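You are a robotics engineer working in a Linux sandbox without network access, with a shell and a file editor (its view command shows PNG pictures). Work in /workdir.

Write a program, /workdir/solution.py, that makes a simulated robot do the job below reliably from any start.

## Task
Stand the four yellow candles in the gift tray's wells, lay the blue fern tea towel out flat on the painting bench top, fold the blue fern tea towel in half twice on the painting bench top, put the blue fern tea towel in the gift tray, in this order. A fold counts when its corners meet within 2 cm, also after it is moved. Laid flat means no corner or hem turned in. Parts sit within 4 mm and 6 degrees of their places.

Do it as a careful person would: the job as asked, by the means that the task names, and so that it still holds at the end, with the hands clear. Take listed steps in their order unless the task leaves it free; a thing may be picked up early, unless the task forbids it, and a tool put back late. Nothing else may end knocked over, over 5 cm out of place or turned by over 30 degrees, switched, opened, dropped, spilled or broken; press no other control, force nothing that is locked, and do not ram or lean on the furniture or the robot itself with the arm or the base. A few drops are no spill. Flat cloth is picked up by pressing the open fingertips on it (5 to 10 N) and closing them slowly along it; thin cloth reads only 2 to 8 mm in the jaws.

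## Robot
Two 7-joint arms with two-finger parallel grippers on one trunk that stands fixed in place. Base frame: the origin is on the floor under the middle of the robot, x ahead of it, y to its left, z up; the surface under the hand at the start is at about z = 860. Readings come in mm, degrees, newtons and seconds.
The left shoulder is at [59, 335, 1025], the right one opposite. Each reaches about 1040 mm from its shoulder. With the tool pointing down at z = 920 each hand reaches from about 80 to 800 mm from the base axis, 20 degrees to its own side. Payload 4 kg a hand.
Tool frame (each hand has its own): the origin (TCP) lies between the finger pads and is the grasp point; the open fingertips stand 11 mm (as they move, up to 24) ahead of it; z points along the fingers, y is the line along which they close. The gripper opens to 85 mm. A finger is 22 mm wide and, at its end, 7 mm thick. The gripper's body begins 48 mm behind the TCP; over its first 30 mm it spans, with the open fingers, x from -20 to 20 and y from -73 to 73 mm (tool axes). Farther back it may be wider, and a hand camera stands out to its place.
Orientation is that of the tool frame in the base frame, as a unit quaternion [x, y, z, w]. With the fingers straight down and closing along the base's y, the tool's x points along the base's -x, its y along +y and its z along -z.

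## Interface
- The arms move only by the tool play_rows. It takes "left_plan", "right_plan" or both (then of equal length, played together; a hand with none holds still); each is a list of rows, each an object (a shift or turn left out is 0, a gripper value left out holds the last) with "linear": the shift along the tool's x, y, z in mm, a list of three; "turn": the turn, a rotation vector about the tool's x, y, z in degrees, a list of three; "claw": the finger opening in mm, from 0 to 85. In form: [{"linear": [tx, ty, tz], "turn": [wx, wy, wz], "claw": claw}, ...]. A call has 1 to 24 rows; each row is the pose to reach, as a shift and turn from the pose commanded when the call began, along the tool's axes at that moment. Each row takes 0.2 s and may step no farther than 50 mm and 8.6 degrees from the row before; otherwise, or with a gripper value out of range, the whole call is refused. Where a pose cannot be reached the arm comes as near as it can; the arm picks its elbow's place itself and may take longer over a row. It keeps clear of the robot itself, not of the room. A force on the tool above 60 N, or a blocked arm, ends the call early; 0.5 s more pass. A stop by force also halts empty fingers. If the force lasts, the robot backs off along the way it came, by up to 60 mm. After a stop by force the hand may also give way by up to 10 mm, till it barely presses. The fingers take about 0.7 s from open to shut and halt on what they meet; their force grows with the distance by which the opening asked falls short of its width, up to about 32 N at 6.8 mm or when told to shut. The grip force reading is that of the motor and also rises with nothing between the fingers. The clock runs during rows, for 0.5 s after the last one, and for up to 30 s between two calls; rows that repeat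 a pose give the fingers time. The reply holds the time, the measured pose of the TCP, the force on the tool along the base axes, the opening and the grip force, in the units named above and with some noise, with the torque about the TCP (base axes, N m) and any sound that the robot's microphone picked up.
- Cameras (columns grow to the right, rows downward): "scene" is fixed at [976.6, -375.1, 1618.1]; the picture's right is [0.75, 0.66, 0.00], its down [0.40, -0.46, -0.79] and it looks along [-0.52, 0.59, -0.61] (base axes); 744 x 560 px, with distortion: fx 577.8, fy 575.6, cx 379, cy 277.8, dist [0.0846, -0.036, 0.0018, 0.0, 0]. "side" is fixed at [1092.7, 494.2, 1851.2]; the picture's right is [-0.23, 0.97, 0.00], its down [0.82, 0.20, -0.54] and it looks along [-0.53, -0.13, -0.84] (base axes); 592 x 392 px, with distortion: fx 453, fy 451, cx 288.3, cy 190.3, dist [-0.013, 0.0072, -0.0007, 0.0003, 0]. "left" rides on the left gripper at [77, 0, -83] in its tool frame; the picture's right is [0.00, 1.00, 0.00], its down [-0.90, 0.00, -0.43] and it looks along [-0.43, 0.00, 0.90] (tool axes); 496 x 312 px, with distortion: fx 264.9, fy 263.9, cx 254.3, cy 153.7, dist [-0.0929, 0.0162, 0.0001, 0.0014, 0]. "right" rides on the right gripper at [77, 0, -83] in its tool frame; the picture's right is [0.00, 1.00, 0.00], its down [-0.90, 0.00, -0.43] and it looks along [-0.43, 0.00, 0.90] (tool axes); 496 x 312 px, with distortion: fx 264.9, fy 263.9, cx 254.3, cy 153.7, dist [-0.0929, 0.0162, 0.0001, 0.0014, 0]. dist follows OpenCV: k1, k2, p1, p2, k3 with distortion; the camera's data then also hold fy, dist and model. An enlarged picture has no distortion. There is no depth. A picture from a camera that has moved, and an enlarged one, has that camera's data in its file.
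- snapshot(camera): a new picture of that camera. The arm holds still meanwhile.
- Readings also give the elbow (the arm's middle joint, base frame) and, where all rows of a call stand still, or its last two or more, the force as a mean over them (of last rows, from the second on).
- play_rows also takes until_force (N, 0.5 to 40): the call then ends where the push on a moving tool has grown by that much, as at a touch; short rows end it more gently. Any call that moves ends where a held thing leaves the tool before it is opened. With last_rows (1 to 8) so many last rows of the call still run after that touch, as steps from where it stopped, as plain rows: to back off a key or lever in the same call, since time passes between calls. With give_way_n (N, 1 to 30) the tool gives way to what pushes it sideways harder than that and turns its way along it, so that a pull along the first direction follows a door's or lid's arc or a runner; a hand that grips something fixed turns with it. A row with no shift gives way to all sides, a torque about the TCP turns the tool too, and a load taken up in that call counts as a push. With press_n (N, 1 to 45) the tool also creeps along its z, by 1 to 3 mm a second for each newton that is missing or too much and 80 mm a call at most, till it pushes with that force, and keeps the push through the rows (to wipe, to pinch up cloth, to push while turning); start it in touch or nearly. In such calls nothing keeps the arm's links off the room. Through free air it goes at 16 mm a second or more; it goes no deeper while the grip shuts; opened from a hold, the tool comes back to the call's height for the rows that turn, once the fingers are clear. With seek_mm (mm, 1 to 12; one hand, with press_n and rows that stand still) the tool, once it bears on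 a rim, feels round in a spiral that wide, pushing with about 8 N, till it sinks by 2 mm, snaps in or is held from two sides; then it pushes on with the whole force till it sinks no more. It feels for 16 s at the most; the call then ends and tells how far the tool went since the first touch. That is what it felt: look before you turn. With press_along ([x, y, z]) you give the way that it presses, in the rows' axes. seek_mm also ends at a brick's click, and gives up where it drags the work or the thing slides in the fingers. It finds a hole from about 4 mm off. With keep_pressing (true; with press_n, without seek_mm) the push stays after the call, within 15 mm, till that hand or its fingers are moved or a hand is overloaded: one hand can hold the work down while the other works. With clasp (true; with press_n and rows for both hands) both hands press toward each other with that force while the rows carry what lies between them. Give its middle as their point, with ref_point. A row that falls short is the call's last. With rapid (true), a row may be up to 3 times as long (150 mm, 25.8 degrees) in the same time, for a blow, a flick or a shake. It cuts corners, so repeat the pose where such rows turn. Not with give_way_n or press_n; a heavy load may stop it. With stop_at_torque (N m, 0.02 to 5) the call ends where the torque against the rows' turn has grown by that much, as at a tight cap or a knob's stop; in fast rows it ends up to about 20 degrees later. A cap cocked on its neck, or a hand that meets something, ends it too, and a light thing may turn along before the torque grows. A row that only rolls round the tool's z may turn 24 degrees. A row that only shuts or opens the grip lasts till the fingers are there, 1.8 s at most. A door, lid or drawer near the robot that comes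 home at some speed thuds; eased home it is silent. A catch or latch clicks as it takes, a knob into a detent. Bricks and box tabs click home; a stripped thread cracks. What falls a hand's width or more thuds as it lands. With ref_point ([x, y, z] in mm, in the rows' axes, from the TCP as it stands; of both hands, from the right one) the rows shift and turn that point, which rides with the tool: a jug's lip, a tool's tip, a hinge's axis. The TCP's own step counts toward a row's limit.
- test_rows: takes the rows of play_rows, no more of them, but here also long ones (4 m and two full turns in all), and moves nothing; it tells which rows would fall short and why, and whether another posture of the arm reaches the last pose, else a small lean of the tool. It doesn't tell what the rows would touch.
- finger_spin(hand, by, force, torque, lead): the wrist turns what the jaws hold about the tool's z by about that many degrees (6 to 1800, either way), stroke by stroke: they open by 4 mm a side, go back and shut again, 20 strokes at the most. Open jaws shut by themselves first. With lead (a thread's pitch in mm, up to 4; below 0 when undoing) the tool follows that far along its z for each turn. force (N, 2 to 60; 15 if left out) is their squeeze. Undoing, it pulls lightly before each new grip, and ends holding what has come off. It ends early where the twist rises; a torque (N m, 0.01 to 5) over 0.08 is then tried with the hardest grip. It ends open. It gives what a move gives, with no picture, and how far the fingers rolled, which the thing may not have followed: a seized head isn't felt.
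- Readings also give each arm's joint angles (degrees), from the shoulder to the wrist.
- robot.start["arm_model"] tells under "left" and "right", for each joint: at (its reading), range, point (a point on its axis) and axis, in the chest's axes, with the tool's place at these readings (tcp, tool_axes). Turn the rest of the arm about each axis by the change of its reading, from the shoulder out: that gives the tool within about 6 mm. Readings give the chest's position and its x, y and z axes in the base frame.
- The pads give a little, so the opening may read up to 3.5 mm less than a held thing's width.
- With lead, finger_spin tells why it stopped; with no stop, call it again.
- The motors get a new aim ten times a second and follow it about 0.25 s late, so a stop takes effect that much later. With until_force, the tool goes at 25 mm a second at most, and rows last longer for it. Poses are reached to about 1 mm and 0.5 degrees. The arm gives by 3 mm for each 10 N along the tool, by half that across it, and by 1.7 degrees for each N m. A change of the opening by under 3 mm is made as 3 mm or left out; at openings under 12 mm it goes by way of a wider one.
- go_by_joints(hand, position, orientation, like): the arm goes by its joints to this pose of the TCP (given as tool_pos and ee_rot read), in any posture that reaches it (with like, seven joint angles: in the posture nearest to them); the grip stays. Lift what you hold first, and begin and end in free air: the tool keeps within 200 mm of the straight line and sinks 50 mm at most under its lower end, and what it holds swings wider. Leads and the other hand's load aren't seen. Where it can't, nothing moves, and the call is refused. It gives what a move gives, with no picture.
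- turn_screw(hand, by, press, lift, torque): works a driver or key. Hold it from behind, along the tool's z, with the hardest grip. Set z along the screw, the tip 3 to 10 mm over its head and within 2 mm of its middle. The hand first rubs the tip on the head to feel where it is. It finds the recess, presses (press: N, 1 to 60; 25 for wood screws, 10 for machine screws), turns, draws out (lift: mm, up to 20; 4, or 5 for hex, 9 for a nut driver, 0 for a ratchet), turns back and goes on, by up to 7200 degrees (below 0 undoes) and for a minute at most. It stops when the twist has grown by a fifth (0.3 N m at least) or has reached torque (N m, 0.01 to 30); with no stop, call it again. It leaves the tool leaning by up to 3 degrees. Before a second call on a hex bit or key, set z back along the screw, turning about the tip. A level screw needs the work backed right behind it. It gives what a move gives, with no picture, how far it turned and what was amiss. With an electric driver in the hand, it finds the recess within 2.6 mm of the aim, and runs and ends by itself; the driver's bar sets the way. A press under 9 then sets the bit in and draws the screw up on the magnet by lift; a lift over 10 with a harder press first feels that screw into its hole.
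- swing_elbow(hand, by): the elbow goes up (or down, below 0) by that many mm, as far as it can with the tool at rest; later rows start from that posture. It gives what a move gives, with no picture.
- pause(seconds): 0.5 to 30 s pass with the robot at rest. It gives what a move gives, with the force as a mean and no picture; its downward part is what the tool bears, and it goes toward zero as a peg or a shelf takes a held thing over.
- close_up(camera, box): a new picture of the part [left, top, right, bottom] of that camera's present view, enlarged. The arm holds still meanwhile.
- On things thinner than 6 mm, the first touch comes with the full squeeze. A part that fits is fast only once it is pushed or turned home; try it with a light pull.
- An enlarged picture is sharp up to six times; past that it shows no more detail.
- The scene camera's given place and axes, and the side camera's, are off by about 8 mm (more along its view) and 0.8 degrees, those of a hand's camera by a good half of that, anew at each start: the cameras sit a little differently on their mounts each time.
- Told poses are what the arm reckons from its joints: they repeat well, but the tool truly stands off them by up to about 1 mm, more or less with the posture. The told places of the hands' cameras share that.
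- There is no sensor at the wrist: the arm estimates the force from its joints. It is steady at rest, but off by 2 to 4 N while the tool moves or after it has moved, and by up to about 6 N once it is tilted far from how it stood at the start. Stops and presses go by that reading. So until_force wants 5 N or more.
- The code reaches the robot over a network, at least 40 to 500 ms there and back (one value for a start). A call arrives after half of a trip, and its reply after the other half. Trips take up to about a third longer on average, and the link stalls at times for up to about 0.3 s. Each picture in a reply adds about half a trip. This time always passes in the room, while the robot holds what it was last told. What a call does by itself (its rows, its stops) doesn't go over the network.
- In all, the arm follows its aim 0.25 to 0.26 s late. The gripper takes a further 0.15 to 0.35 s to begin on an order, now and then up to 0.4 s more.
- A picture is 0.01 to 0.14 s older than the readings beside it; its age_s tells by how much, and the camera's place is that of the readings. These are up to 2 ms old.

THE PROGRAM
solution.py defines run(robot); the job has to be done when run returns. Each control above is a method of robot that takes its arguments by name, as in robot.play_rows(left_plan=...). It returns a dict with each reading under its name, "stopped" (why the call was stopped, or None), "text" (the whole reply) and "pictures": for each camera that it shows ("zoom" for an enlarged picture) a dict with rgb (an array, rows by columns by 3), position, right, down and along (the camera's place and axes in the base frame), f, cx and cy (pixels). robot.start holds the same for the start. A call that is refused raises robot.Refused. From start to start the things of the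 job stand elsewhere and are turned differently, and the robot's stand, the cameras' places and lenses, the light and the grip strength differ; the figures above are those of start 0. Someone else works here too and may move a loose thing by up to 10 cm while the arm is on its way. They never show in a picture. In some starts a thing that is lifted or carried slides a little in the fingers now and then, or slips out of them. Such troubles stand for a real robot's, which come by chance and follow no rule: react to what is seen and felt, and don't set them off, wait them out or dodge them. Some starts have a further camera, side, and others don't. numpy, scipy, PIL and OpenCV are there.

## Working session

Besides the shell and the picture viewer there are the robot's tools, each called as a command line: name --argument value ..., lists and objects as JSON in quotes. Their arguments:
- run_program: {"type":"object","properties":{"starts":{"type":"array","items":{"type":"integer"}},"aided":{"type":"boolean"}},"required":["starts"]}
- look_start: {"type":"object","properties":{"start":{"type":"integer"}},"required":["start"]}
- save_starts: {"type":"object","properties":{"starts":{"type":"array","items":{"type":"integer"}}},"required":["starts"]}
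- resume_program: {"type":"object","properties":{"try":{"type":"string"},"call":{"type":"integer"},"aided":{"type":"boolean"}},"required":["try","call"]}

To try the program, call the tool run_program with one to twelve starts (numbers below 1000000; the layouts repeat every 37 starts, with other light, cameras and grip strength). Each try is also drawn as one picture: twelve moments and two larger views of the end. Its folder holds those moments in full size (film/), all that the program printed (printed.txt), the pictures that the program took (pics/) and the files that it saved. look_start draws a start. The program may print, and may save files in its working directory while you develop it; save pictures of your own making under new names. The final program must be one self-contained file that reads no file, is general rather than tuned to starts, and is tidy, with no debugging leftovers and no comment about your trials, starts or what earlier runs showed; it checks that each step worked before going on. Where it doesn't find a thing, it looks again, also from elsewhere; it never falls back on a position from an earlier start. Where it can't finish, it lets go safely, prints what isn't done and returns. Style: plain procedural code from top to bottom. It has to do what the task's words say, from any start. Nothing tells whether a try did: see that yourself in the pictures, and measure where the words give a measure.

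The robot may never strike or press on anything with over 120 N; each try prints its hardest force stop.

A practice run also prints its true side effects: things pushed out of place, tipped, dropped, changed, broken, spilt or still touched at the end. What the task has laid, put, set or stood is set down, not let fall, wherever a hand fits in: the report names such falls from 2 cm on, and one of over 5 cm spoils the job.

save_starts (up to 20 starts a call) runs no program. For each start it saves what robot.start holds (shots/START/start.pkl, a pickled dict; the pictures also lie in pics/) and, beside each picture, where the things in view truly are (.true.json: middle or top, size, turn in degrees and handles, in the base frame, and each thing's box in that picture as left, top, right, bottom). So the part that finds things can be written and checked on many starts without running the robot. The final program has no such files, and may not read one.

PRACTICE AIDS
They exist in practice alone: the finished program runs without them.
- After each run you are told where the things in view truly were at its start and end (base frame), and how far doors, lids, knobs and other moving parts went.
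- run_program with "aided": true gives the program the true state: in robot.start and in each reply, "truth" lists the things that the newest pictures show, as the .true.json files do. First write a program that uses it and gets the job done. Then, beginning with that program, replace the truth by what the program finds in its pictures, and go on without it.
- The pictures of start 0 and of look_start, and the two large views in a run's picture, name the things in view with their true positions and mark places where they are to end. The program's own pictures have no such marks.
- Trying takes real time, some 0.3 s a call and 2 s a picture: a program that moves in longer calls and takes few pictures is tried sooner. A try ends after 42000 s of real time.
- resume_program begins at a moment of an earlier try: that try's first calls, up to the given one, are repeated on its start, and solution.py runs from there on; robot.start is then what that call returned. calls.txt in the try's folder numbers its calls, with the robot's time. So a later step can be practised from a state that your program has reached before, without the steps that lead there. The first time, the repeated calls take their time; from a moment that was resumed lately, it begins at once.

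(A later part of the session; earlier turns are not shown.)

```bash
cd /workdir && cat src/a_motion.py src/b_camera.py
```

```text
from itertools import combinations

import cv2
import numpy as np
from scipy import ndimage
from scipy.optimize import least_squares
from scipy.spatial.transform import Rotation

HANDS = ("left", "right")
SHOULDER = {"left": np.array([60.0, 330.0, 1025.0]), "right": np.array([60.0, -330.0, 1025.0])}
SIDE = {"left": 1.0, "right": -1.0}
UPPER_ARM, FOREARM, WRIST_TO_TIP = 420.8, 314.4, 333.5
TIP = 24.0          # the shut fingertips stand this far ahead of the TCP
REACH = 716.0       # shoulder to wrist, with a margin
EYE = np.array([77.0, 0.0, -83.0])      # the hand camera, in the axes of its tool
FINGER_DEPTH = 119.9     # from the hand camera to the open fingertips' inner corners, along its view
SLACK = np.array([18.0, 18.0, 6.0, 2.5, 2.5, 2.5])      # of a hand camera on its mount, in mm and degrees
UP = np.array([0.0, 0.0, 1.0])

BENCH = 860.0
TRAY_FLOOR, RACK, TRAY_RIM = BENCH + 12.0, BENCH + 24.0, BENCH + 34.0      # the rack is the strip with the wells
WELL_RADIUS, WELL_PITCH = 19.0, 58.5
CANDLE_RADIUS, CANDLE_LENGTH = 17.5, 60.0

TOWEL_LENGTH, TOWEL_WIDTH = 380.0, 250.0
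STRIPE = 20.5       # from a short hem to the middle of its white stripe
PLEAT = 32.0        # from the fingertips to the hem that they hold
GATHER = 12.0       # a pinch draws the rest of the cloth this far toward the hem
OVERHANG = 30.0     # of the folded towel over the bench's edge, where it is taken by its faces
INSET = 13.0        # from that edge to the fingers that slide it there
SCOOP = np.array([50.0, 0.0])       # the fingers' lean for that
PATIENCE = 2700.0       # seconds, after which the towel is given up
STEP = 1.25         # of the towel's map

state = {}


class GiveUp(Exception):
    """The job cannot be carried on."""


class Setback(Exception):
    """A step went wrong and has to be begun again."""


def attempt(step, *arguments, **options):
    """Take a step that only tidies up, as far as it goes."""
    try:
        step(*arguments, **options)
    except Setback as setback:
        print("Cut short:", setback)


# ---------------------------------------------------------------- poses and motion
# A pose is (tip, yaw, tilt): the point between the shut fingertips, the heading of the
# hand's camera side, and the lean of the fingers from straight down as an (x, y) vector.

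def unit(v):
    v = np.asarray(v, float)
    return v / max(np.linalg.norm(v), 1e-9)


def heading(v):
    return float(np.degrees(np.arctan2(v[1], v[0])))


def along(angle):
    return np.array([np.cos(np.radians(angle)), np.sin(np.radians(angle))])


def wrap(angle):
    return (angle + 180.0) % 360.0 - 180.0


def at(xy, z):
    return np.array([xy[0], xy[1], z], float)


def azimuth(hand, point):
    return heading(np.asarray(point[:2]) - SHOULDER[hand][:2])


def swing(tilt):
    return Rotation.from_rotvec(np.radians([tilt[1], -tilt[0], 0.0])).as_matrix()


def tool_axes(yaw, tilt):
    c, s = along(yaw)
    return swing(tilt) @ np.array([[c, s, 0.0], [s, -c, 0.0], [0.0, 0.0, -1.0]])


def reachable(hand, tip, tilt, nearest=0.0):
    """Whether the arm, elbow up, holds the fingertips there with that lean."""
    lean = np.radians(np.linalg.norm(tilt))
    fingers = at(unit(tilt) * np.sin(lean), -np.cos(lean))
    wrist = tip - WRIST_TO_TIP * fingers - SHOULDER[hand]
    span = np.linalg.norm(wrist)
    if not max(nearest, 110.0) < span < REACH:
        return False
    bend = np.arccos((FOREARM ** 2 + span ** 2 - UPPER_ARM ** 2) / (2 * FOREARM * span))
    rise = np.arcsin(wrist[2] / span) - bend
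    forearm = at(unit(wrist[:2]) * np.cos(rise), np.sin(rise))
    return forearm @ fingers > np.cos(np.radians(111.0))


def within_reach(hand, tip, tilt):
    """The lean, increased away from the shoulder as far as the reach needs it."""
    away = along(azimuth(hand, tip))
    for extra in np.arange(0.0, 90.0, 0.5):
        if reachable(hand, tip, tilt + extra * away):
            return tilt + extra * away
    return tilt


def keep(reply):
    if "left_tool_pos" in reply:
        state["reading"] = reply
    return reply


def reading(hand, name):
    return np.array(state["reading"][hand + "_" + name], float)


def tool_frame(hand):
    return reading(hand, "tool_pos"), Rotation.from_quat(reading(hand, "ee_rot")).as_matrix()


def pose_of(hand):
    tcp, axes = tool_frame(hand)
    tip = tcp + TIP * axes[:, 2]
    tilt = unit(axes[:2, 2]) * np.degrees(np.arccos(np.clip(-axes[2, 2], -1.0, 1.0)))
    yaw = heading((swing(tilt).T @ axes)[:2, 0])
    return tip, near_yaw(hand, tip, yaw), tilt


def near_yaw(hand, tip, yaw):
    """The same heading, counted so that the wrist never rolls through its limit."""
    return azimuth(hand, tip) + wrap(yaw - azimuth(hand, tip))


def row_to(hand, tip, axes, claw):
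    tcp, now = tool_frame(hand)
    row = {"linear": (now.T @ (tip - TIP * axes[:, 2] - tcp)).round(2).tolist(),
           "turn": np.degrees(Rotation.from_matrix(now.T @ axes).as_rotvec()).round(2).tolist()}
    if claw is not None:
        row["claw"] = float(np.clip(claw, 0.0, 85.0))
    return row


def to(tip=None, yaw=None, tilt=None, claw=None):
    """A waypoint; what is left out stays as it is."""
    return tip, yaw, tilt, claw


def move(robot, paths, speed=240.0, within=16.0, idle=None, **options):
    """Move one or both hands through waypoints, in step. Returns whether a touch that was asked for ended it."""
    paths = {hand: path if isinstance(path, list) else [path] for hand, path in paths.items()}
    now = {hand: pose_of(hand) for hand in paths}
    steps = {hand: [] for hand in paths}
    for index in range(max(len(path) for path in paths.values())):
        goals, claws = {}, {}
        for hand, path in paths.items():
            tip, yaw, tilt, claws[hand] = path[index] if index < len(path) else to()
            tip = now[hand][0] if tip is None else np.asarray(tip, float)
            yaw = now[hand][1] if yaw is None else near_yaw(hand, tip, yaw)
            tilt = now[hand][2] if tilt is None else np.zeros(2) + tilt
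            goals[hand] = tip, yaw, within_reach(hand, tip, tilt)
        count = max(1, *(int(np.ceil(np.linalg.norm(goals[h][0] - now[h][0]) / (0.2 * speed))) for h in paths))
        while True:
            legs = {hand: leg(hand, now[hand], goals[hand], count) for hand in paths}
            if all(small_steps(frames) for frames in legs.values()) or count > 80:
                break
            count += 1
        for hand in paths:
            steps[hand] += [(tip, axes, claws[hand]) for tip, axes in legs[hand][1:]]
        now = goals
    total = len(steps[next(iter(paths))])
    size = int(np.ceil(total / np.ceil(total / 24)))
    for first in range(0, total, size):
        plans = {hand + "_plan": [row_to(hand, *step) for step in steps[hand][first:first + size]] for hand in paths}
        try:
            stopped = keep(robot.play_rows(**plans, **options))["stopped"]
        except robot.Refused as refusal:
            stopped = str(refusal)
        if stopped and "as was asked" in stopped:
            return True
        if stopped:
            raise Setback(stopped)
        for hand in paths:
            if np.linalg.norm(pose_of(hand)[0] - steps[hand][:first + size][-1][0]) > (within if hand != idle else 90.0):
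                raise Setback("the %s hand fell short" % hand)
    return False


def leg(hand, start, goal, count):
    frames = [(start[0], tool_axes(start[1], start[2]))]
    for k in range(1, count + 1):
        tip, yaw, tilt = (a + (b - a) * k / count for a, b in zip(start, goal))
        frames.append((tip, tool_axes(yaw, within_reach(hand, tip, tilt))))
    return frames


def small_steps(frames):
    for (tip_a, a), (tip_b, b) in zip(frames, frames[1:]):
        turn = np.degrees(np.arccos(np.clip((np.trace(a.T @ b) - 1) / 2, -1.0, 1.0)))
        if turn > 7.7 or np.linalg.norm(tip_b - TIP * b[:, 2] - tip_a + TIP * a[:, 2]) > 46.0:
            return False
    return True


def roll(robot, yaws):
    """Roll the hands about their own axes to these headings; quicker than a general turn."""
    turns = {hand: pose_of(hand)[1] - near_yaw(hand, pose_of(hand)[0], yaw) for hand, yaw in yaws.items()}
    roll_by(robot, turns)


def roll_by(robot, turns):
    count = int(np.ceil(max(abs(turn) for turn in turns.values()) / 23.0))
    if count:
        keep(robot.play_rows(**{hand + "_plan": [{"turn": [0.0, 0.0, turn * k / count]} for k in range(1, count + 1)]
                                for hand, turn in turns.items()}))


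def unwind_wrists(robot):
    """Bring both wrist rolls to the middle of their range."""
    roll_by(robot, {hand: -reading(hand, "joint angles")[6] * SIDE[hand] for hand in HANDS})


def untwist(robot, hand):
    """Where a raised arm has twisted itself, take it back to its plain posture, elbow up."""
    joints, (tip, yaw, _) = reading(hand, "joint angles"), pose_of(hand)
    if (abs(joints[0]) > 120.0 or abs(joints[2]) > 60.0) and tip[2] > BENCH + 200.0:
        like = [-SIDE[hand] * azimuth(hand, tip), 25.0, 0.0, 70.0, 0.0, 85.0, SIDE[hand] * (azimuth(hand, tip) - yaw)]
        try:
            keep(robot.go_by_joints(hand=hand, position=reading(hand, "tool_pos").tolist(),
                                    orientation=reading(hand, "ee_rot").tolist(), like=like))
        except robot.Refused:
            pass


def rise(robot, hands, height):
    """Take the hands straight up to this height over the bench, where they are lower."""
    paths = {hand: to(at(pose_of(hand)[0], BENCH + height)) for hand in hands if pose_of(hand)[0][2] < BENCH + height - 5.0}
    if paths:
        move(robot, paths, within=40.0)


def parked(hand):
    return to([330.0, 680.0 * SIDE[hand], BENCH + 320.0], 40.0 * SIDE[hand], 0.0, 85.0)


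def other(hand):
    return HANDS[1 - HANDS.index(hand)]


def grip(robot, hands, opening, **options):
    rows = [{"claw": float(opening)}]
    keep(robot.play_rows(**{hand + "_plan": rows for hand in hands}, **options))


def touch_down(robot, hand, lowest):
    """Lower the hand gently till it, or what it holds, bears on something. Returns the fingertips' height."""
    move(robot, {hand: to(at(pose_of(hand)[0], lowest))}, speed=13.0, until_force=6.5)
    return pose_of(hand)[0][2]


# ---------------------------------------------------------------- the hand cameras

def lens(picture, error):
    """A picture with its camera's place and axes, corrected by the mounting error (shift, turn)."""
    axes = np.array([picture["right"], picture["down"], picture["along"]], float).T
    return {"rgb": picture["rgb"],
            "origin": np.array(picture["position"], float) + axes @ error[:3],
            "axes": axes @ Rotation.from_rotvec(np.radians(error[3:6])).as_matrix(),
            "matrix": np.array([[picture["f"], 0.0, picture["cx"]],
                                [0.0, picture.get("fy", picture["f"]), picture["cy"]], [0.0, 0.0, 1.0]]),
            "dist": np.array(picture.get("dist", [0.0] * 5), float)}


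def project(view, points):
    """The pixels (column, row) at which these points are seen."""
    local = (np.asarray(points, float) - view["origin"]) @ view["axes"]
    depth = np.maximum(local[..., 2], 1e-3)
    x, y = local[..., 0] / depth, local[..., 1] / depth
    k1, k2, p1, p2 = view["dist"][:4]
    r2 = np.minimum(x * x + y * y, 2.5)
    gain = 1.0 + k1 * r2 + k2 * r2 * r2
    bent = np.stack([x * gain + 2 * p1 * x * y + p2 * (r2 + 2 * x * x),
                     y * gain + p1 * (r2 + 2 * y * y) + 2 * p2 * x * y], -1)
    return bent * np.diag(view["matrix"])[:2] + view["matrix"][:2, 2]


def rays(view, pixels):
    flat = cv2.undistortPoints(np.asarray(pixels, float).reshape(-1, 1, 2), view["matrix"], view["dist"])[:, 0]
    directions = np.column_stack([flat, np.ones(len(flat))]) @ view["axes"].T
    return directions / np.linalg.norm(directions, axis=1, keepdims=True)


def on_plane(view, pixels, z):
    directions = rays(view, pixels)
    return view["origin"] + directions * ((z - view["origin"][2]) / directions[:, 2:])


def grid(centre, half, z, step):
    """Points on a level plane; the first index runs along x and the second along y."""
    half = np.zeros(2) + half
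    x, y = (centre[k] + np.arange(-half[k], half[k] + step / 2, step) for k in (0, 1))
    return np.stack(np.broadcast_arrays(x[:, None], y[None, :], float(z)), -1)


def sample(view, image, points):
    """What the image of this view holds at a grid of points; 0 outside the picture."""
    pixels = np.clip(project(view, points), -9.0, 9999.0).astype(np.float32)
    return cv2.remap(image, pixels[..., 0], pixels[..., 1], cv2.INTER_LINEAR)


def viewpoint(hand, target, distance, yaw=0.0, claw=85.0):
    """A waypoint from which the hand's camera sees the target, clear of the fingers."""
    away = along(azimuth(hand, target))
    for slant in np.arange(0.0, 60.0, 3.0):
        eye = target + distance * at(-away * np.sin(np.radians(slant)), np.cos(np.radians(slant)))
        tilt = 17.0 * along(yaw) + slant * away
        tip = eye + tool_axes(yaw, tilt) @ (TIP * UP - EYE)
        if reachable(hand, tip, tilt):
            break
    return to(tip, yaw, tilt, claw)


def take_picture(robot, hand):
    picture = keep(robot.snapshot(camera=hand))["pictures"][hand]
    state["lightest"][hand] = np.maximum(state["lightest"][hand], picture["rgb"].max(2))
    return picture


def snapshot(robot, hand):
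    return lens(take_picture(robot, hand), state["error"][hand])


def look_at(robot, hand, target, distance, yaw=0.0, claw=85.0):
    """Take the hand's camera over the target, as nearly as the arm can. Returns its view."""
    rise(robot, [hand], 110.0)
    move(robot, {hand: viewpoint(hand, target, distance, yaw, claw)}, within=150.0)
    untwist(robot, hand)
    return snapshot(robot, hand)


def close_up(robot, hand, target, half):
    """An enlarged picture of the square round the target."""
    tcp, axes = tool_frame(hand)
    view = dict(state["lens"][hand], origin=tcp + axes @ EYE, axes=axes @ state["lens"][hand]["axes"])
    rows, columns = view["rgb"].shape[:2]
    pixels = project(view, grid(target, half, target[2], 2 * np.min(half) / 4)).reshape(-1, 2)
    low, high = pixels.min(0), pixels.max(0)
    size = np.array([columns, rows]) * np.clip(np.max((high - low) / [columns, rows]), 1 / 6, 0.95)
    low = np.clip((low + high - size) / 2, 0.0, [columns, rows] - size)
    reply = keep(robot.close_up(camera=hand, box=np.concatenate([low, low + size]).astype(int).tolist()))
    return lens(reply["pictures"]["zoom"], state["error"][hand])


def learn_lenses(robot):
    """Keep each hand camera's data in the axes of its tool."""
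    state["error"] = {hand: np.zeros(6) for hand in HANDS}
    state["lens"], state["lightest"], state["finger row"] = {}, {}, {}
    for hand in HANDS:
        view = lens(robot.start["pictures"][hand], state["error"][hand])
        state["lens"][hand] = dict(view, axes=tool_frame(hand)[1].T @ view["axes"])
        state["lightest"][hand] = view["rgb"].max(2)


def matches(first, second, points):
    """Pixels of the same small marks in two views, found on the plane of these points."""
    images, seen = [], np.ones(points.shape[:2], np.uint8)
    for view in (first, second):
        grey = np.log(view["rgb"][..., 0].astype(np.float32) + 30.0)
        free = np.ones(grey.shape, np.uint8)
        free[int(0.6 * len(free)):] = 0
        seen &= sample(view, free, points)
        detail = sample(view, grey, points)
        detail = cv2.GaussianBlur(detail, (0, 0), 1.2) - cv2.GaussianBlur(detail, (0, 0), 8.0)
        images.append((128.0 + 120.0 * np.tanh(3.0 * detail)).astype(np.uint8))
    distinct = cv2.cornerMinEigenVal(images[0], 9) > 2e-4
    marks = cv2.goodFeaturesToTrack(images[0], 200, 0.001, 9, mask=cv2.erode(seen, np.ones((21, 21))) & distinct, blockSize=9)
    pairs = []
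    if marks is not None:
        there = cv2.calcOpticalFlowPyrLK(*images, marks, None, winSize=(17, 17), maxLevel=2)[0]
        back = cv2.calcOpticalFlowPyrLK(*images[::-1], there, None, winSize=(17, 17), maxLevel=2)[0]
        for a, b, c in zip(marks[:, 0], there[:, 0], back[:, 0]):
            if np.linalg.norm(c - a) < 0.3 and np.linalg.norm(b - a) < 30.0:
                patches = [cv2.getRectSubPix(image, (17, 17), p.tolist()) for image, p in zip(images, (a, b))]
                if cv2.matchTemplate(*patches, cv2.TM_CCOEFF_NORMED)[0, 0] > 0.85:
                    pairs.append([[a[1], a[0], 0.0], [b[1], b[0], 0.0]])
    places = points[0, 0] + np.reshape(pairs, (-1, 2, 3)) * (points[1, 0, 0] - points[0, 0, 0])
    return project(first, places[:, 0]), project(second, places[:, 1])


def fingers_in(view, lightest):
    """How far forward of its told place the camera sits, and the row from which the fingers hide the view.

    The open fingers are what has stayed dark in all of this camera's pictures."""
    rows, columns = lightest.shape
    corner = np.array([columns // 4, rows * 5 // 9])
    light = cv2.resize(lightest[corner[1]:rows * 5 // 6, corner[0]:-corner[0]].astype(np.float32), None, fx=4, fy=4)
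    dark = cv2.morphologyEx((light < np.percentile(light, [4, 70]) @ [0.6, 0.4]).astype(np.uint8), cv2.MORPH_OPEN, disc(8.0))
    blobs = ndimage.label(dark)[0]
    fingers = [corner + np.argwhere(blobs == np.bincount(side[side > 0], minlength=1).argmax())[:, ::-1] / 4.0
               for side in np.array_split(blobs[-1], 2)]
    tips = rays(view, [fingers[0][fingers[0][:, 0].argmax()], fingers[1][fingers[1][:, 0].argmin()]]) @ view["axes"]
    forward = FINGER_DEPTH - 85.0 / max(np.diff(tips[:, 0] / tips[:, 2])[0], 0.1)
    return forward * (abs(forward) < 14.0), min(finger[:, 1].min() for finger in fingers)


def mounting_error(pictures, expected, level, pair_up):
    """The error of a hand camera's mounting that brings the marks of all pictures together on a level plane."""
    error = expected
    for scale in (6.0, 0.7):
        views = [lens(picture, error) for picture in pictures]
        pairs = [(i, j, *pair_up(views[i], views[j])) for i, j in combinations(range(len(views)), 2)]

        def misses(guess):
            views = [lens(picture, guess) for picture in pictures]
            gaps = [(on_plane(views[i], a, level) - on_plane(views[j], b, level))[:, :2].ravel() * 330.0 / (330.0 - guess[2])
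                    for i, j, a, b in pairs if len(a)]
            return np.concatenate(gaps + [np.tile((guess - expected) / [40.0, 40.0, 10.0, 5.0, 5.0, 5.0], 10)])

        error = least_squares(misses, error, bounds=(expected - SLACK, expected + SLACK), loss="cauchy", f_scale=scale).x
    return error


def calibrate(robot, hand, target, pair_up, shifts=()):
    """Look at the target with the hand turned both ways, and from beside it, to learn how its camera sits."""
    pictures = []
    for yaw, shift in [(65.0, 0.0), *((0.0, shift) for shift in shifts), (-65.0, 0.0)]:
        move(robot, {hand: viewpoint(hand, target + [0.0, shift, 0.0], 330.0, yaw + azimuth(hand, target) / 2)}, within=150.0)
        pictures.append(take_picture(robot, hand))
    forward, state["finger row"][hand] = fingers_in(state["lens"][hand], state["lightest"][hand])
    state["error"][hand] = mounting_error(pictures, np.array([0.0, 0.0, forward, 0.0, 0.0, 0.0]), target[2], pair_up)
```

```bash
cd /workdir && cat src/c_see.py src/d_candles.py
```

```text
# ---------------------------------------------------------------- colours

def tones(view):
    """Each pixel's red, green and blue as logarithms, less those of the wood in the same picture."""
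    colour = np.log(cv2.GaussianBlur(view["rgb"].astype(np.float32), (0, 0), 0.6) + 8.0)
    warmth = colour[..., 0] - colour[..., 2]
    wood = (warmth > 0.35) & (warmth < 1.0) & (colour[..., 0] > 4.5) & (colour[..., 0] - colour[..., 1] < 0.45)
    usual = np.median(colour[wood], 0) if wood.sum() > 500 else np.log([188.0, 150.0, 100.0])
    return np.moveaxis(colour - usual.astype(np.float32), -1, 0)


def yellow(view):
    red, green, blue = tones(view)
    return ((green - blue > 0.33) & (red - green < 0.2) & (red > -1.1)).astype(np.float32)


def blue(view):
    red, _, blue = tones(view)
    return (blue - red > 0.95).astype(np.float32)


def disc(radius):
    steps = np.arange(-np.ceil(radius), np.ceil(radius) + 1)
    return (np.hypot(steps[:, None], steps) <= radius).astype(np.uint8)


# ---------------------------------------------------------------- finding the wells and the candles

def hollowness(view, points):
    """How much each point looks like the middle of an empty well: an orange rim, darker within on all sides."""
    step = points[1, 0, 0] - points[0, 0, 0]
    red, green, _ = tones(view)
    light, orange = sample(view, red + 2.0, points) - 2.0, sample(view, red - green, points)
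    offsets = grid((0.0, 0.0), np.ceil(25.0 / step) * step, 0.0, step)
    radius, bearing = np.linalg.norm(offsets, axis=2), np.arctan2(offsets[..., 1], offsets[..., 0])
    spread = 0.7 + 0.5 * step
    outer, inner = (np.exp(-((radius - WELL_RADIUS - sign * 1.2 * spread) / spread) ** 2) for sign in (1.0, -1.0))

    def mean(image, weights):
        return cv2.filter2D(image, -1, weights / weights.sum())

    sides = [np.cos(bearing - side) > 0.8 for side in np.radians(np.arange(0, 360, 60))]
    drops = np.sort([mean(light, outer * side) - mean(light, inner * side) for side in sides], axis=0)
    likely = (mean(light, outer) > -0.4) & (mean(light, radius < 10.0) > -0.8)
    likely &= mean(orange, outer) > np.maximum(mean(orange, radius < 10.0) + 0.01, -0.01)
    return likely * np.mean(np.minimum(drops[:3 if step > 1.0 else 6], 0.5), axis=0)


def find_wells(view, near, half=260.0):
    """The middles of the four wells and which of them are empty; None where their row does not show."""
    step = 1.5
    points = grid(near, half, RACK, step)
    empty = np.clip(hollowness(view, points) / 0.12, 0.0, 1.0)
    tops = sample(view, yellow(view), points + UP * (TRAY_FLOOR + CANDLE_LENGTH - RACK))
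    filled = cv2.filter2D(tops, -1, disc(14.0 / step) / disc(14.0 / step).sum())
    either = cv2.dilate(np.maximum(empty, 0.7 * filled ** 2), disc(2.0)) + 0.1 * empty
    spots = np.concatenate([np.argwhere(empty > 0.7), 3 * np.argwhere(filled[::3, ::3] > 0.95)])[:2000]
    if not len(spots):
        return None
    rows = np.array([[(k - slot) * WELL_PITCH / step * along(angle) for k in range(4)]
                     for angle in np.arange(-90.0, 90.0, 1.5) for slot in range(4)])
    cells = np.clip(spots[:, None, None] + np.round(rows).astype(int), 0, np.array(either.shape) - 1)
    scores = either[cells[..., 0], cells[..., 1]]
    scores = scores.sum(2) * (scores.min(2) > 0.5)
    spot, row = np.unravel_index(scores.argmax(), scores.shape)
    if scores[spot, row] == 0.0:
        return None
    wells = points[tuple(cells[spot, row].T)]
    free = filled[tuple(cells[spot, row].T)] < 0.6
    for k in np.flatnonzero(free):
        wells[k] = well_middle(view, wells[k])[0]
    return wells, free


def well_middle(view, guess):
    """The middle of the empty well near this guess, and how plainly it shows."""
    points = grid(guess, 34.0, RACK, 0.5)
    score = hollowness(view, points)[50:-50, 50:-50]
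    best = np.unravel_index(score.argmax(), score.shape)
    return points[50:-50, 50:-50][best], score[best]


def same_wells(first, second, near):
    """Pixels of the wells in two views."""
    for view in (first, second):
        if "wells" not in view:
            view["wells"] = (find_wells(view, near, 150.0) or [[]])[0]
    pairs = [(a, b) for a in first["wells"] for b in second["wells"] if np.linalg.norm(a - b) < 25.0]
    return tuple(project(view, np.reshape(pairs, (-1, 2, 3))[:, k]) for k, view in enumerate((first, second)))


def candle_spots(view, near, half=420.0):
    """Rough places of all that is yellow and of a candle's width."""
    step = 2.0
    points = grid(near, half, BENCH + 40.0, step)
    mask = (sample(view, yellow(view), points) > 0.5).astype(np.uint8)
    depth = cv2.distanceTransform(mask, cv2.DIST_L2, 5) * step
    blobs = ndimage.label(mask)[0]
    spots = []
    for blob in np.unique(blobs[depth > 11.0]):
        inside = np.where(blobs == blob, depth, 0.0)
        if inside.max() > 27.0 or (blobs == blob).sum() * step ** 2 > 9000.0:
            continue
        while inside.max() > 11.0:
            peak = points[np.unravel_index(inside.argmax(), inside.shape)]
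            spots.append(points[(inside > inside.max() - 3.0) & (np.linalg.norm(points - peak, axis=2) < 26.0)].mean(0))
            inside[np.linalg.norm(points - spots[-1], axis=2) < 38.0] = 0.0
    return spots


def candle_rims(middle, axis):
    """Points round both ends of a candle."""
    across = unit(np.cross(axis, [0.6, 0.0, 0.8] if abs(axis[2]) > 0.9 else UP))
    ring = np.array([along(angle) for angle in range(0, 360, 10)]) @ [across, np.cross(axis, across)]
    return np.concatenate([middle + CANDLE_RADIUS * ring + end * axis * CANDLE_LENGTH / 2 for end in (-1.0, 1.0)])


def fit_candle(view, near):
    """The middle and the axis (toward the wick) of the candle nearest to this point, or None."""
    blobs, count = ndimage.label(cv2.morphologyEx(yellow(view), cv2.MORPH_OPEN, disc(3.0)))
    shapes = [np.argwhere(blobs == blob)[:, ::-1] for blob in range(1, count + 1)]
    shapes = [shape for shape in shapes if len(shape) > 400]
    if not shapes:
        return None
    shape = min(shapes, key=lambda pixels: np.linalg.norm(pixels - project(view, near), axis=1).min())
    directions = np.array([along(angle) for angle in range(0, 360, 15)])
    extent = (shape @ directions.T).max(0)
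    pixel = np.linalg.norm(near - view["origin"]) / view["matrix"][0, 0]
    flat = on_plane(view, shape[::7], BENCH + CANDLE_RADIUS)[:, :2]
    lengthwise = heading(np.linalg.eigh(np.cov(flat.T))[1][:, 1])
    fits = []
    for upright, z in ((True, BENCH + 4.0 + CANDLE_LENGTH / 2), (False, BENCH + CANDLE_RADIUS)):

        def placed(guess):
            return at(guess, z), UP if upright else at(along(guess[2]), 0.0)

        def misses(guess):
            outline = (project(view, candle_rims(*placed(guess))) @ directions.T).max(0)
            return np.append((outline - extent) * pixel + guess[3], guess[3])

        fit = least_squares(misses, [*flat.mean(0), lengthwise, 0.0], loss="soft_l1")
        fits.append((np.sqrt(np.mean(fit.fun ** 2)), *placed(fit.x)))
    miss, middle, axis = min(fits, key=lambda fit: fit[0])
    if miss > 3.0:
        return None
    if axis[2] < 0.5 and wick_shows(view, middle, -axis) > wick_shows(view, middle, axis):
        axis = -axis
    return middle, axis


def wick_shows(view, middle, axis):
    """How plainly a pale thread stands out from this end of a lying candle."""
    out, across = np.meshgrid(np.arange(32.5, 37.0, 0.5), np.arange(-7.0, 7.1, 0.4), indexing="ij")
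    points = middle + out[..., None] * axis + across[..., None] * np.cross(UP, axis)
    pale = sample(view, tones(view)[2], points).mean(0)
    return np.max(pale[8:-8] - np.maximum(pale[:-16], pale[16:]))


# ---------------------------------------------------------------- the first look round

def survey(robot):
    """Look over the bench with both hands for the tray's wells and the towel."""
    for x, y in ((570.0, 430.0), (570.0, 200.0), (520.0, 750.0), (750.0, 430.0)):
        targets = {hand: np.array([x, y * SIDE[hand], BENCH]) for hand in HANDS}
        move(robot, {hand: viewpoint(hand, target, 520.0) for hand, target in targets.items()}, within=150.0)
        for hand, target in targets.items():
            view = snapshot(robot, hand)
            found = None if "wells" in state else find_wells(view, target, (240.0, 450.0))
            if found is not None:
                state["wells"] = found[0]
            cloth = towel_points(view, target, (300.0, 500.0))
            if len(cloth) > len(state.get("towel", [])):
                state["towel"] = cloth
        if "wells" in state and "towel" in state:
            return
    raise GiveUp("the %s was not found" % ("towel" if "wells" in state else "tray"))


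def share_out(robot):
    """Give the tray to the nearer hand, and let each hand learn how its camera sits over the wells or the towel."""
    wells, towel = state["wells"].mean(0), at(state["towel"].mean(0), BENCH + 10.0)
    state["tray side"] = unit(wells - towel)
    state["tray hand"] = min(HANDS, key=lambda hand: np.linalg.norm(wells - SHOULDER[hand]))
    for hand in (other(state["tray hand"]), state["tray hand"]):
        move(robot, {other(hand): parked(other(hand))}, within=150.0)
        if hand == state["tray hand"] or np.linalg.norm(wells - SHOULDER[hand]) < np.linalg.norm(towel - SHOULDER[hand]):
            calibrate(robot, hand, wells, lambda a, b: same_wells(a, b, wells), shifts=(120.0, -120.0))
        else:
            calibrate(robot, hand, towel, lambda a, b: matches(a, b, grid(towel, 160.0, towel[2], 1.0)))


def towel_points(view, near, half):
    """Points of the largest blue thing in view, if it is large enough to be the towel."""
    step = 3.0
    points = grid(near, half, BENCH + 10.0, step)
    mask = largest(cv2.morphologyEx(sample(view, blue(view), points), cv2.MORPH_CLOSE, disc(3.0)) > 0.5)
    return points[mask & (mask.sum() * step ** 2 > 6000.0)]


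# ---------------------------------------------------------------- the candles

def tray_axes():
    """The middle of the row of wells, the way along it (away from the robot) and the way to the towel's place."""
    wells = state["wells"]
    row = unit(wells[3] - wells[0])
    row *= np.sign(row[0])
    across = np.cross(UP, row)
    return wells.mean(0), row, across * np.sign(across @ state["tray side"])


def look_at_tray(robot, hand, laden=False):
    """A view of the tray and what lies before it, and which wells are empty. Follows the tray if it has moved."""
    middle, row, across = tray_axes()
    for shift, distance in ((-60.0, 440.0), (0.0, 350.0), (0.0, 540.0), (120.0, 500.0), (-180.0, 500.0)):
        view = look_at(robot, hand, middle + shift * across + 15.0 * row, max(distance, 480.0 * laden), heading(row), None if laden else 85.0)
        found = find_wells(view, middle)
        if found is not None:
            state["wells"] = found[0]
            return view, found[1]
    raise GiveUp("the tray's wells were not found again")


def loose_candles(view, free):
    middle = tray_axes()[0]
    spots = [spot for spot in candle_spots(view, middle)
             if all(np.linalg.norm((spot - well)[:2]) > 26.0 for well in state["wells"][~free])]
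    return sorted(spots, key=lambda spot: abs((spot - middle) @ tray_axes()[2]))


def find_candle(robot, hand, spot):
    """Look straight down on the candle at this spot. Returns its middle and its axis."""
    for _ in range(3):
        spot = at(spot, BENCH + 30.0)
        rise(robot, [hand], 110.0)
        move(robot, {hand: viewpoint(hand, spot, 240.0, heading(tray_axes()[1]))})
        candle = fit_candle(close_up(robot, hand, spot, 65.0), spot)
        if candle is None:
            break
        if np.linalg.norm((candle[0] - spot)[:2]) < 20.0:
            return candle
        spot = candle[0]
    raise Setback("no candle shows there")


def holds_candle(hand):
    return 29.5 < reading(hand, "finger_gap") < 40.0 and reading(hand, "grasp_force") > 8.0


def take_candle(robot, hand, middle, axis, others, floor=BENCH + 8.0):
    """Take a candle that stands on this floor by its top, or a lying one near its wick."""
    upright = axis[2] > 0.5
    if upright:
        def room(yaw):
            fingers = [middle[:2] + side * 33.0 * along(yaw + 90.0) for side in (-1.0, 1.0)]
            return min([42.0] + [np.linalg.norm(finger - spot[:2]) for finger in fingers for spot in others])

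        yaw = max(heading(tray_axes()[1]) + np.array([0.0, 20.0, -20.0, 45.0, -45.0, 70.0, -70.0, 90.0]), key=room)
        tip, tilt = at(middle, floor + 26.0), np.zeros(2)
    else:
        yaw = heading(axis)
        tip, tilt = at(middle + 12.0 * axis, BENCH + 18.0), -6.0 * along(yaw)
    move(robot, {hand: to(at(tip, BENCH + 100.0), yaw, tilt, 54.0)})
    view = snapshot(robot, hand)
    if sample(view, yellow(view), middle + 0.7 * (candle_rims(middle, axis)[None] - middle)).mean() < 0.85:
        raise Setback("the candle has been moved")
    move(robot, {hand: to(tip, yaw, tilt)}, speed=100.0)
    if not upright:
        move(robot, {hand: to(at(tip, touch_down(robot, hand, BENCH - 2.0) + 3.0))})
    grip(robot, [hand], 26.0)
    if not holds_candle(hand):
        raise Setback("the candle was missed")


def free_spot(hand, others):
    """A bare place before the tray that the hand reaches both lying level and pointing down."""
    middle, row, across = tray_axes()
    tray = middle + 93.0 * across + grid((0.0, 0.0), 120.0, 0.0, 30.0).reshape(-1, 3) @ [row, across, UP]
    things = np.concatenate([tray, state["towel"][::20], np.reshape(others, (-1, 3))])[:, :2]

    def worth(spot):
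        lane = spot[:2] - np.arange(-20.0, 320.0, 20.0)[:, None] * along(azimuth(hand, spot))
        room = np.linalg.norm(lane[:, None] - things, axis=2).min()
        depth, distance = (spot - middle) @ row, (middle - spot) @ across
        margin = min(depth + 130.0, 290.0 - depth, distance - 80.0, 480.0 - distance - max(depth - 180.0, 0.0))
        return min(room, 2.0 * margin, 120.0) - 0.03 * abs(distance - 200.0)

    return max((at(SHOULDER[hand][:2] + reach * along(angle), BENCH) for reach in (590.0, 625.0, 660.0)
                for angle in np.arange(-80.0, 80.0, 2.0)), key=worth)


def stand_up(robot, hand, others):
    """Stand the lying candle that the hand holds on a bare part of the bench. Returns that place."""
    spot = free_spot(hand, others)
    yaw = azimuth(hand, spot)
    tip = at(spot[:2] + 16.0 * along(yaw), BENCH + 40.0)
    move(robot, {hand: [to(at(pose_of(hand)[0], BENCH + 90.0)), to(tip + 55.0 * UP, yaw, 0.0),
                        to(tip + 55.0 * UP, yaw, 82.0 * along(yaw)), to(tip + 20.0 * UP)]})
    touch_down(robot, hand, tip[2] - 6.0)
    grip(robot, [hand], 52.0)
    move(robot, {hand: [to(pose_of(hand)[0] + 25.0 * UP, claw=70.0), to(tip + 100.0 * UP), to(tip + 130.0 * UP, yaw, 0.0)]})
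    return spot


def put_in_well(robot, hand, well):
    """Stand the held candle in this well."""
    _, row, across = tray_axes()
    yaw = heading(row)
    move(robot, {hand: [to(at(pose_of(hand)[0], BENCH + 115.0)), to(at(well - 55.0 * row, BENCH + 115.0), yaw, 0.0)]})
    well, shows = well_middle(close_up(robot, hand, well, 45.0), well)
    if shows < 0.08:
        raise Setback("the well has been moved")

    def lower(ahead, aside):
        place, here = at(well + ahead * row + aside * across, RACK + 44.0), pose_of(hand)[0]
        height = max(here[2], place[2])
        move(robot, {hand: [to(at(here, height)), to(at(place, height)), to(place, yaw, 0.0)]}, speed=100.0)
        if not holds_candle(hand):
            raise Setback("the candle slipped out")
        return touch_down(robot, hand, TRAY_FLOOR + 18.0)

    if lower(0.0, 0.0) > TRAY_FLOOR + 31.0:
        # The rack beside the well tells how far the candle stands out from the fingers.
        rack = lower(0.0, 11.0)
        trials = [(0.0, 0.0), (2.5, 0.0), (-2.5, 0.0), (0.0, 2.2), (0.0, -2.2), (5.0, 0.0), (-5.0, 0.0), (7.5, 0.0), (-7.5, 0.0)]
        if not any(lower(*trial) < rack - 7.0 for trial in trials):
            raise Setback("the candle does not go into its well")
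    grip(robot, [hand], 48.0)


def put_candle_aside(robot, hand, others):
    """Set down the candle that the hand may still hold after a setback, and draw the hand away."""
    if holds_candle(hand):
        spot = free_spot(hand, others)
        move(robot, {hand: [to(at(pose_of(hand)[0], BENCH + 120.0)), to(at(spot, BENCH + 120.0), azimuth(hand, spot), 0.0),
                            to(at(spot, BENCH + 50.0))]})
        touch_down(robot, hand, BENCH)
    if reading(hand, "finger_gap") < 45.0:
        grip(robot, [hand], 54.0)
    rise(robot, [hand], 130.0)


def stand_candles(robot):
    """Fill the wells one by one, till a look at the tray shows a candle in each."""
    hand, tried, others = state["tray hand"], [], []
    rise(robot, HANDS, 150.0)
    move(robot, {other(hand): parked(other(hand))}, within=150.0)
    for _ in range(24):
        try:
            put_candle_aside(robot, hand, others)
            view, free = look_at_tray(robot, hand)
            if not free.any():
                return
            spots = loose_candles(view, free)
            for shift in ((130.0, -220.0), (-60.0, -260.0), (60.0, 200.0), (250.0, 0.0)):
                spots = spots or loose_candles(look_at(robot, hand, tray_axes()[0] + np.array(shift) @ tray_axes()[1:], 480.0), free)
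            if not spots:
                raise GiveUp("no candle was found for %d of the wells" % free.sum())
            spot = min(spots, key=lambda spot: sum(np.linalg.norm(spot - place) < 25.0 for place in tried))
            others = [place for place in spots if place is not spot] + list(state["wells"][~free])
            tried.append(spot)
            middle, axis = find_candle(robot, hand, spot)
            take_candle(robot, hand, middle, axis, others)
            if axis[2] < 0.5:
                middle, axis = find_candle(robot, hand, stand_up(robot, hand, others))
                if axis[2] < 0.5:
                    raise Setback("the candle did not stay standing")
                take_candle(robot, hand, middle, axis, others, BENCH)
            put_in_well(robot, hand, min(state["wells"][free], key=lambda well: np.linalg.norm(well - middle)))
        except Setback as setback:
            print("Beginning a candle again:", setback)
    attempt(put_candle_aside, robot, hand, others)
    raise GiveUp("a candle would not go into its well")
```

```bash
cd /workdir && cat src/e_cloth.py
```

```text
# ---------------------------------------------------------------- seeing the towel

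def largest(mask):
    blobs = ndimage.label(mask)[0]
    return mask & (blobs == np.bincount(blobs[mask], minlength=1).argmax())


def towel_map(view, near, half, level=BENCH + 2.0):
    """The towel seen from straight above: the map's points, where cloth is, where it is white, and the share that lies open."""
    points = grid(near, half, level, STEP)
    red, _, blue = tones(view)
    cool, light = sample(view, blue - red, points), sample(view, red + 3.0, points) - 3.0
    dyed = largest(cv2.morphologyEx((cool > 0.95).astype(np.uint8), cv2.MORPH_CLOSE, disc(8.0 / STEP)) > 0)
    beside = ndimage.distance_transform_edt(~dyed) * STEP
    cloth = (beside < 3.0) & (cool > 0.7) | (beside < 14.0) & (cool > 0.35) & (light + 1.3 * cool > 0.4) | dyed & (cool > 0.3)
    cloth = ndimage.binary_fill_holes(largest(cloth))
    return {"points": points[..., :2], "cloth": cloth, "white": cloth & (cool < 1.0) & (light > -0.5), "middle": near,
            "level": level, "open": cloth.sum() * STEP ** 2 / (TOWEL_LENGTH * TOWEL_WIDTH)}


def towel_corners(towel):
    """Corners that lie clear on the bench, best first, each told by its square outline and the hem's stripe.

    A corner holds its place, the ways along its long and its short hem, and a score up to 1."""
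    points, cloth, white = towel["points"][::2, ::2], towel["cloth"], towel["white"]
    kinds = [cv2.blur(kind.astype(np.float32), (2, 2))[::2, ::2] for kind in (cloth & ~white, white, ~cloth)]
    patches = [(0, 3.0, 12.0, 3.0, 22.0), (1, STRIPE - 2.2, STRIPE + 2.2, 3.0, 24.0), (0, STRIPE + 8.0, STRIPE + 18.0, 4.0, 20.0),
               (2, -11.0, -3.0, 0.0, 22.0), (2, 0.0, 18.0, -10.0, -3.0), (2, 18.0, 40.0, -10.0, -3.0)]
    offsets = grid((0.0, 0.0), 50.0, 0.0, 2 * STEP)[..., :2]
    best, ways = np.zeros(points.shape[:2], np.float32), np.zeros(points.shape + (2,))
    for angle in np.arange(0.0, 360.0, 10.0):
        for turn in (-90.0, 90.0):
            u, v = offsets @ along(angle), offsets @ along(angle + turn)
            score = 1.0
            for kind, u0, u1, v0, v1 in patches:
                patch = ((u >= u0) & (u <= u1) & (v >= v0) & (v <= v1)).astype(np.float32)
                score = score * cv2.filter2D(kinds[kind], -1, patch / patch.sum(), borderType=cv2.BORDER_CONSTANT)
            ways[score > best] = along(angle), along(angle + turn)
            best = np.maximum(best, score)
    corners = []
    while best.max() > 0.2 and len(corners) < 6:
        peak = np.unravel_index(best.argmax(), best.shape)
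        corners.append(dict(sharpened(towel, points[peak], *ways[peak]), score=float(best[peak])))
        best[np.linalg.norm(points - points[peak], axis=2) < 48.0] = 0.0
    return corners


def sharpened(towel, place, long, short):
    """A corner with its hems turned to agree with the stripe, and its place at the very tip of the cloth."""
    offsets = towel["points"] - place
    u, v = offsets @ long, offsets @ short
    stripe = offsets[towel["white"] & (np.abs(u - STRIPE) < 11.0) & (v > 0.0) & (v < 42.0)]
    if len(stripe) > 30:
        way = np.linalg.eigh(np.cov(stripe.T))[1][:, 1]
        short = way * np.sign(way @ short)
        long = unit(long - (long @ short) * short)
    distance = np.hypot(u, v)
    near = offsets[towel["cloth"] & (distance < distance[towel["cloth"]].min() + 12.0)]
    depth = near @ unit(long + short)
    return {"place": place + near[depth < depth.min() + 1.5].mean(0) - 2.0 * unit(long + short), "long": long, "short": short}


def pointed_tips(towel):
    """Where the outline stands out most, in the form of corners with a low score."""
    outline = towel["points"][towel["cloth"] & ~ndimage.binary_erosion(towel["cloth"])]
    inside = towel["points"][towel["cloth"]]
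    tips = []
    for angle in range(0, 360, 30):
        place = outline[np.argmax(outline @ along(angle))]
        near = inside[np.linalg.norm(inside - place, axis=1) < 45.0] - place
        inward, share = heading(near.mean(0)), len(near) * STEP ** 2 / (np.pi * 45.0 ** 2)
        tips.append({"place": place, "long": along(inward - 45.0), "short": along(inward + 45.0),
                     "score": float(np.clip(1.0 - 2.0 * share, 0.0, 0.55)), "tip": True})
    return tips


def find_edge(robot, hand):
    """How far ahead the bench's near edge lies."""
    target = at(state["towel"].mean(0), BENCH)
    view = look_at(robot, hand, target, 460.0, 80.0 * SIDE[hand])
    red, green, cool = tones(view)
    wood = (np.abs(red) < 0.5) & (np.abs(cool - red) < 0.25) & (np.abs(red - green) < 0.12)
    points = grid(target - [130.0, 0.0, 0.0], (170.0, 130.0), BENCH, 2.0)
    share = sample(view, np.maximum(wood, blue(view)), points).mean(1)
    return points[np.argmin(np.cumsum(share - 0.6)), 0, 0]


def hem_end(towel, corner):
    """Follow the long hem from a corner for as long as it runs smoothly along the outline.

    Returns the end in the form of a corner, with the length of the hem up to there."""
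    outline = max(cv2.findContours(towel["cloth"].astype(np.uint8), cv2.RETR_EXTERNAL, cv2.CHAIN_APPROX_NONE)[0], key=len)[:, 0]
    outline = ndimage.gaussian_filter1d(towel["points"][outline[:, 1], outline[:, 0]], 2.0, axis=0, mode="wrap")
    outline = np.roll(outline, -np.linalg.norm(outline - corner["place"], axis=1).argmin(), axis=0)
    if (outline[-20] - outline[20]) @ corner["long"] > 0.0:
        outline = outline[::-1]
    lengths = np.concatenate([[0.0], np.cumsum(np.linalg.norm(np.diff(outline, axis=0), axis=1))])
    path = np.column_stack([np.interp(np.arange(0.0, 460.0, 4.0), lengths, outline[:, k]) for k in (0, 1)])
    inward = np.sign(wrap(heading(corner["short"]) - heading(corner["long"])))
    bends = np.zeros(len(path))
    for k in range(12, len(path) - 6):
        bends[k] = inward * wrap(heading(path[k + 6] - path[k]) - heading(path[k] - path[k - 9]))
    k = next((k for k in range(12, 96) if abs(bends[k]) > 27.0 or path[k, 0] < state["edge"] + 22.0), 96)
    if bends[k] > 27.0:
        k += bends[k:k + 7].argmax()
    long = unit(path[k - 10] - path[k - 2])
    return {"place": path[k], "long": long, "short": along(heading(long) - 90.0 * inward), "score": 0.0, "length": 4.0 * k}


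def outline_box(towel, lengthwise):
    """The middle, the two axes and the size of the rectangle round the towel; the first axis is near the given way."""
    points = towel["points"][cv2.morphologyEx(towel["cloth"].astype(np.uint8), cv2.MORPH_OPEN, disc(2.0)) > 0]
    turn = cv2.minAreaRect(points.astype(np.float32))[2] - heading(lengthwise)
    axes = np.array([along(heading(lengthwise) + (turn + 45.0) % 90.0 - 45.0 + side) for side in (0.0, -90.0)])
    low, high = (points @ axes.T).min(0), (points @ axes.T).max(0)
    return (low + high) / 2 @ axes, axes, high - low


def striped_end(towel, place, out):
    """The folded towel's end near this place: its middle, the way out, and how its stripe lies."""
    depth = (place - towel["points"]) @ out
    stripe = towel["points"][towel["white"] & (depth < 42.0)] - place
    if len(stripe) < 100:
        return {"place": place, "out": out, "bend": 99.0, "span": 0.0, "hem": 0.0}
    for limit in (12.0, 8.0):
        line = np.polyfit(stripe @ [-out[1], out[0]], stripe @ out, 1)
        misses = np.abs(np.polyval(line, stripe @ [-out[1], out[0]]) - stripe @ out)
        bend, stripe = np.percentile(misses, 98), stripe[misses < max(limit, np.median(misses))]
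    axes = np.array([along(heading(out) - np.degrees(np.arctan(line[0])) + side) for side in (0.0, 90.0)])
    cloth = (towel["points"][towel["cloth"] & (depth < 60.0)] - place) @ axes.T
    middle = np.percentile(cloth[:, 1], [1, 99]).mean()
    outermost = np.percentile(cloth[np.abs(cloth[:, 1] - middle) < 25.0, 0], 99) if np.any(np.abs(cloth[:, 1] - middle) < 25.0) else 0.0
    return {"place": place + [outermost, middle] @ axes, "out": axes[0], "bend": bend, "span": np.ptp(stripe @ axes[1]),
            "hem": outermost - np.mean(stripe @ axes[0])}


def stand_by(hand, work):
    """A waypoint well to the side of the point at which the other hand works."""
    aside = np.clip(SIDE[hand] * work[1] + 560.0, 200.0, 860.0)
    return to([480.0, SIDE[hand] * aside, BENCH + 280.0], 50.0 * SIDE[hand], 0.0, 85.0)


def come_to(robot, hand, waypoint, work, within=16.0):
    """Bring one hand to its work, with the other out of its way."""
    rise(robot, HANDS, 100.0)
    idle = other(hand)
    if SIDE[hand] * (waypoint[0][1] - pose_of(idle)[0][1]) < 380.0:
        move(robot, {idle: stand_by(idle, work)}, idle=idle)
    move(robot, {hand: waypoint, idle: stand_by(idle, work)}, within=within, idle=idle)
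    for arm in HANDS:
        untwist(robot, arm)


def look_at_towel(robot, hand, near, distance=470.0, level=BENCH + 2.0):
    """A map of the whole towel. Looks farther round where the towel is not near this point."""
    searches = [(0.0, 0.0), (0.0, -300.0), (0.0, 300.0)]
    for _ in range(7):
        target = at(near, level)
        come_to(robot, hand, viewpoint(hand, target, distance), target, 150.0)
        view = snapshot(robot, hand)
        seen = towel_points(view, target, (330.0, 480.0))
        if len(seen):
            state["towel"] = seen
            near, half = (seen.max(0) + seen.min(0))[:2] / 2, (seen.max(0) - seen.min(0))[:2] / 2
            pixels = project(view, seen)
            if pixels.min() > 10.0 and np.all(pixels.max(0) < [view["rgb"].shape[1] - 10.0, state["finger row"][hand] - 4.0]):
                return towel_map(close_up(robot, hand, at(near, level), half + 25.0), near, half + 40.0, level)
            near, distance = near - [15.0, 0.0], max(distance + 25.0, 3.2 * half[0])
        elif searches:
            near, distance = state["place"] + searches.pop(0), 560.0
    raise GiveUp("the towel was not found again")


def check_unmoved(robot, hand, towel, point):
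    """From above the point, compare the towel's outline there with its map."""
    view = snapshot(robot, hand)
    points = np.dstack([towel["points"], np.full(towel["cloth"].shape, towel["level"])])
    near = (np.linalg.norm(towel["points"] - point, axis=2) < 110.0) & (project(view, points)[..., 1] < state["finger row"][hand] - 4.0)
    inside = ndimage.distance_transform_edt(towel["cloth"]) * STEP > 8.0
    outside = ndimage.distance_transform_edt(~towel["cloth"]) * STEP > 8.0
    red, _, cool = tones(view)
    cool = sample(view, cool - red + 3.0, points) - 3.0
    if (near & (inside & (np.abs(cool) < 0.2) | outside & (cool > 0.95))).sum() * STEP ** 2 > 300.0:
        raise Setback("the towel has been moved")
```

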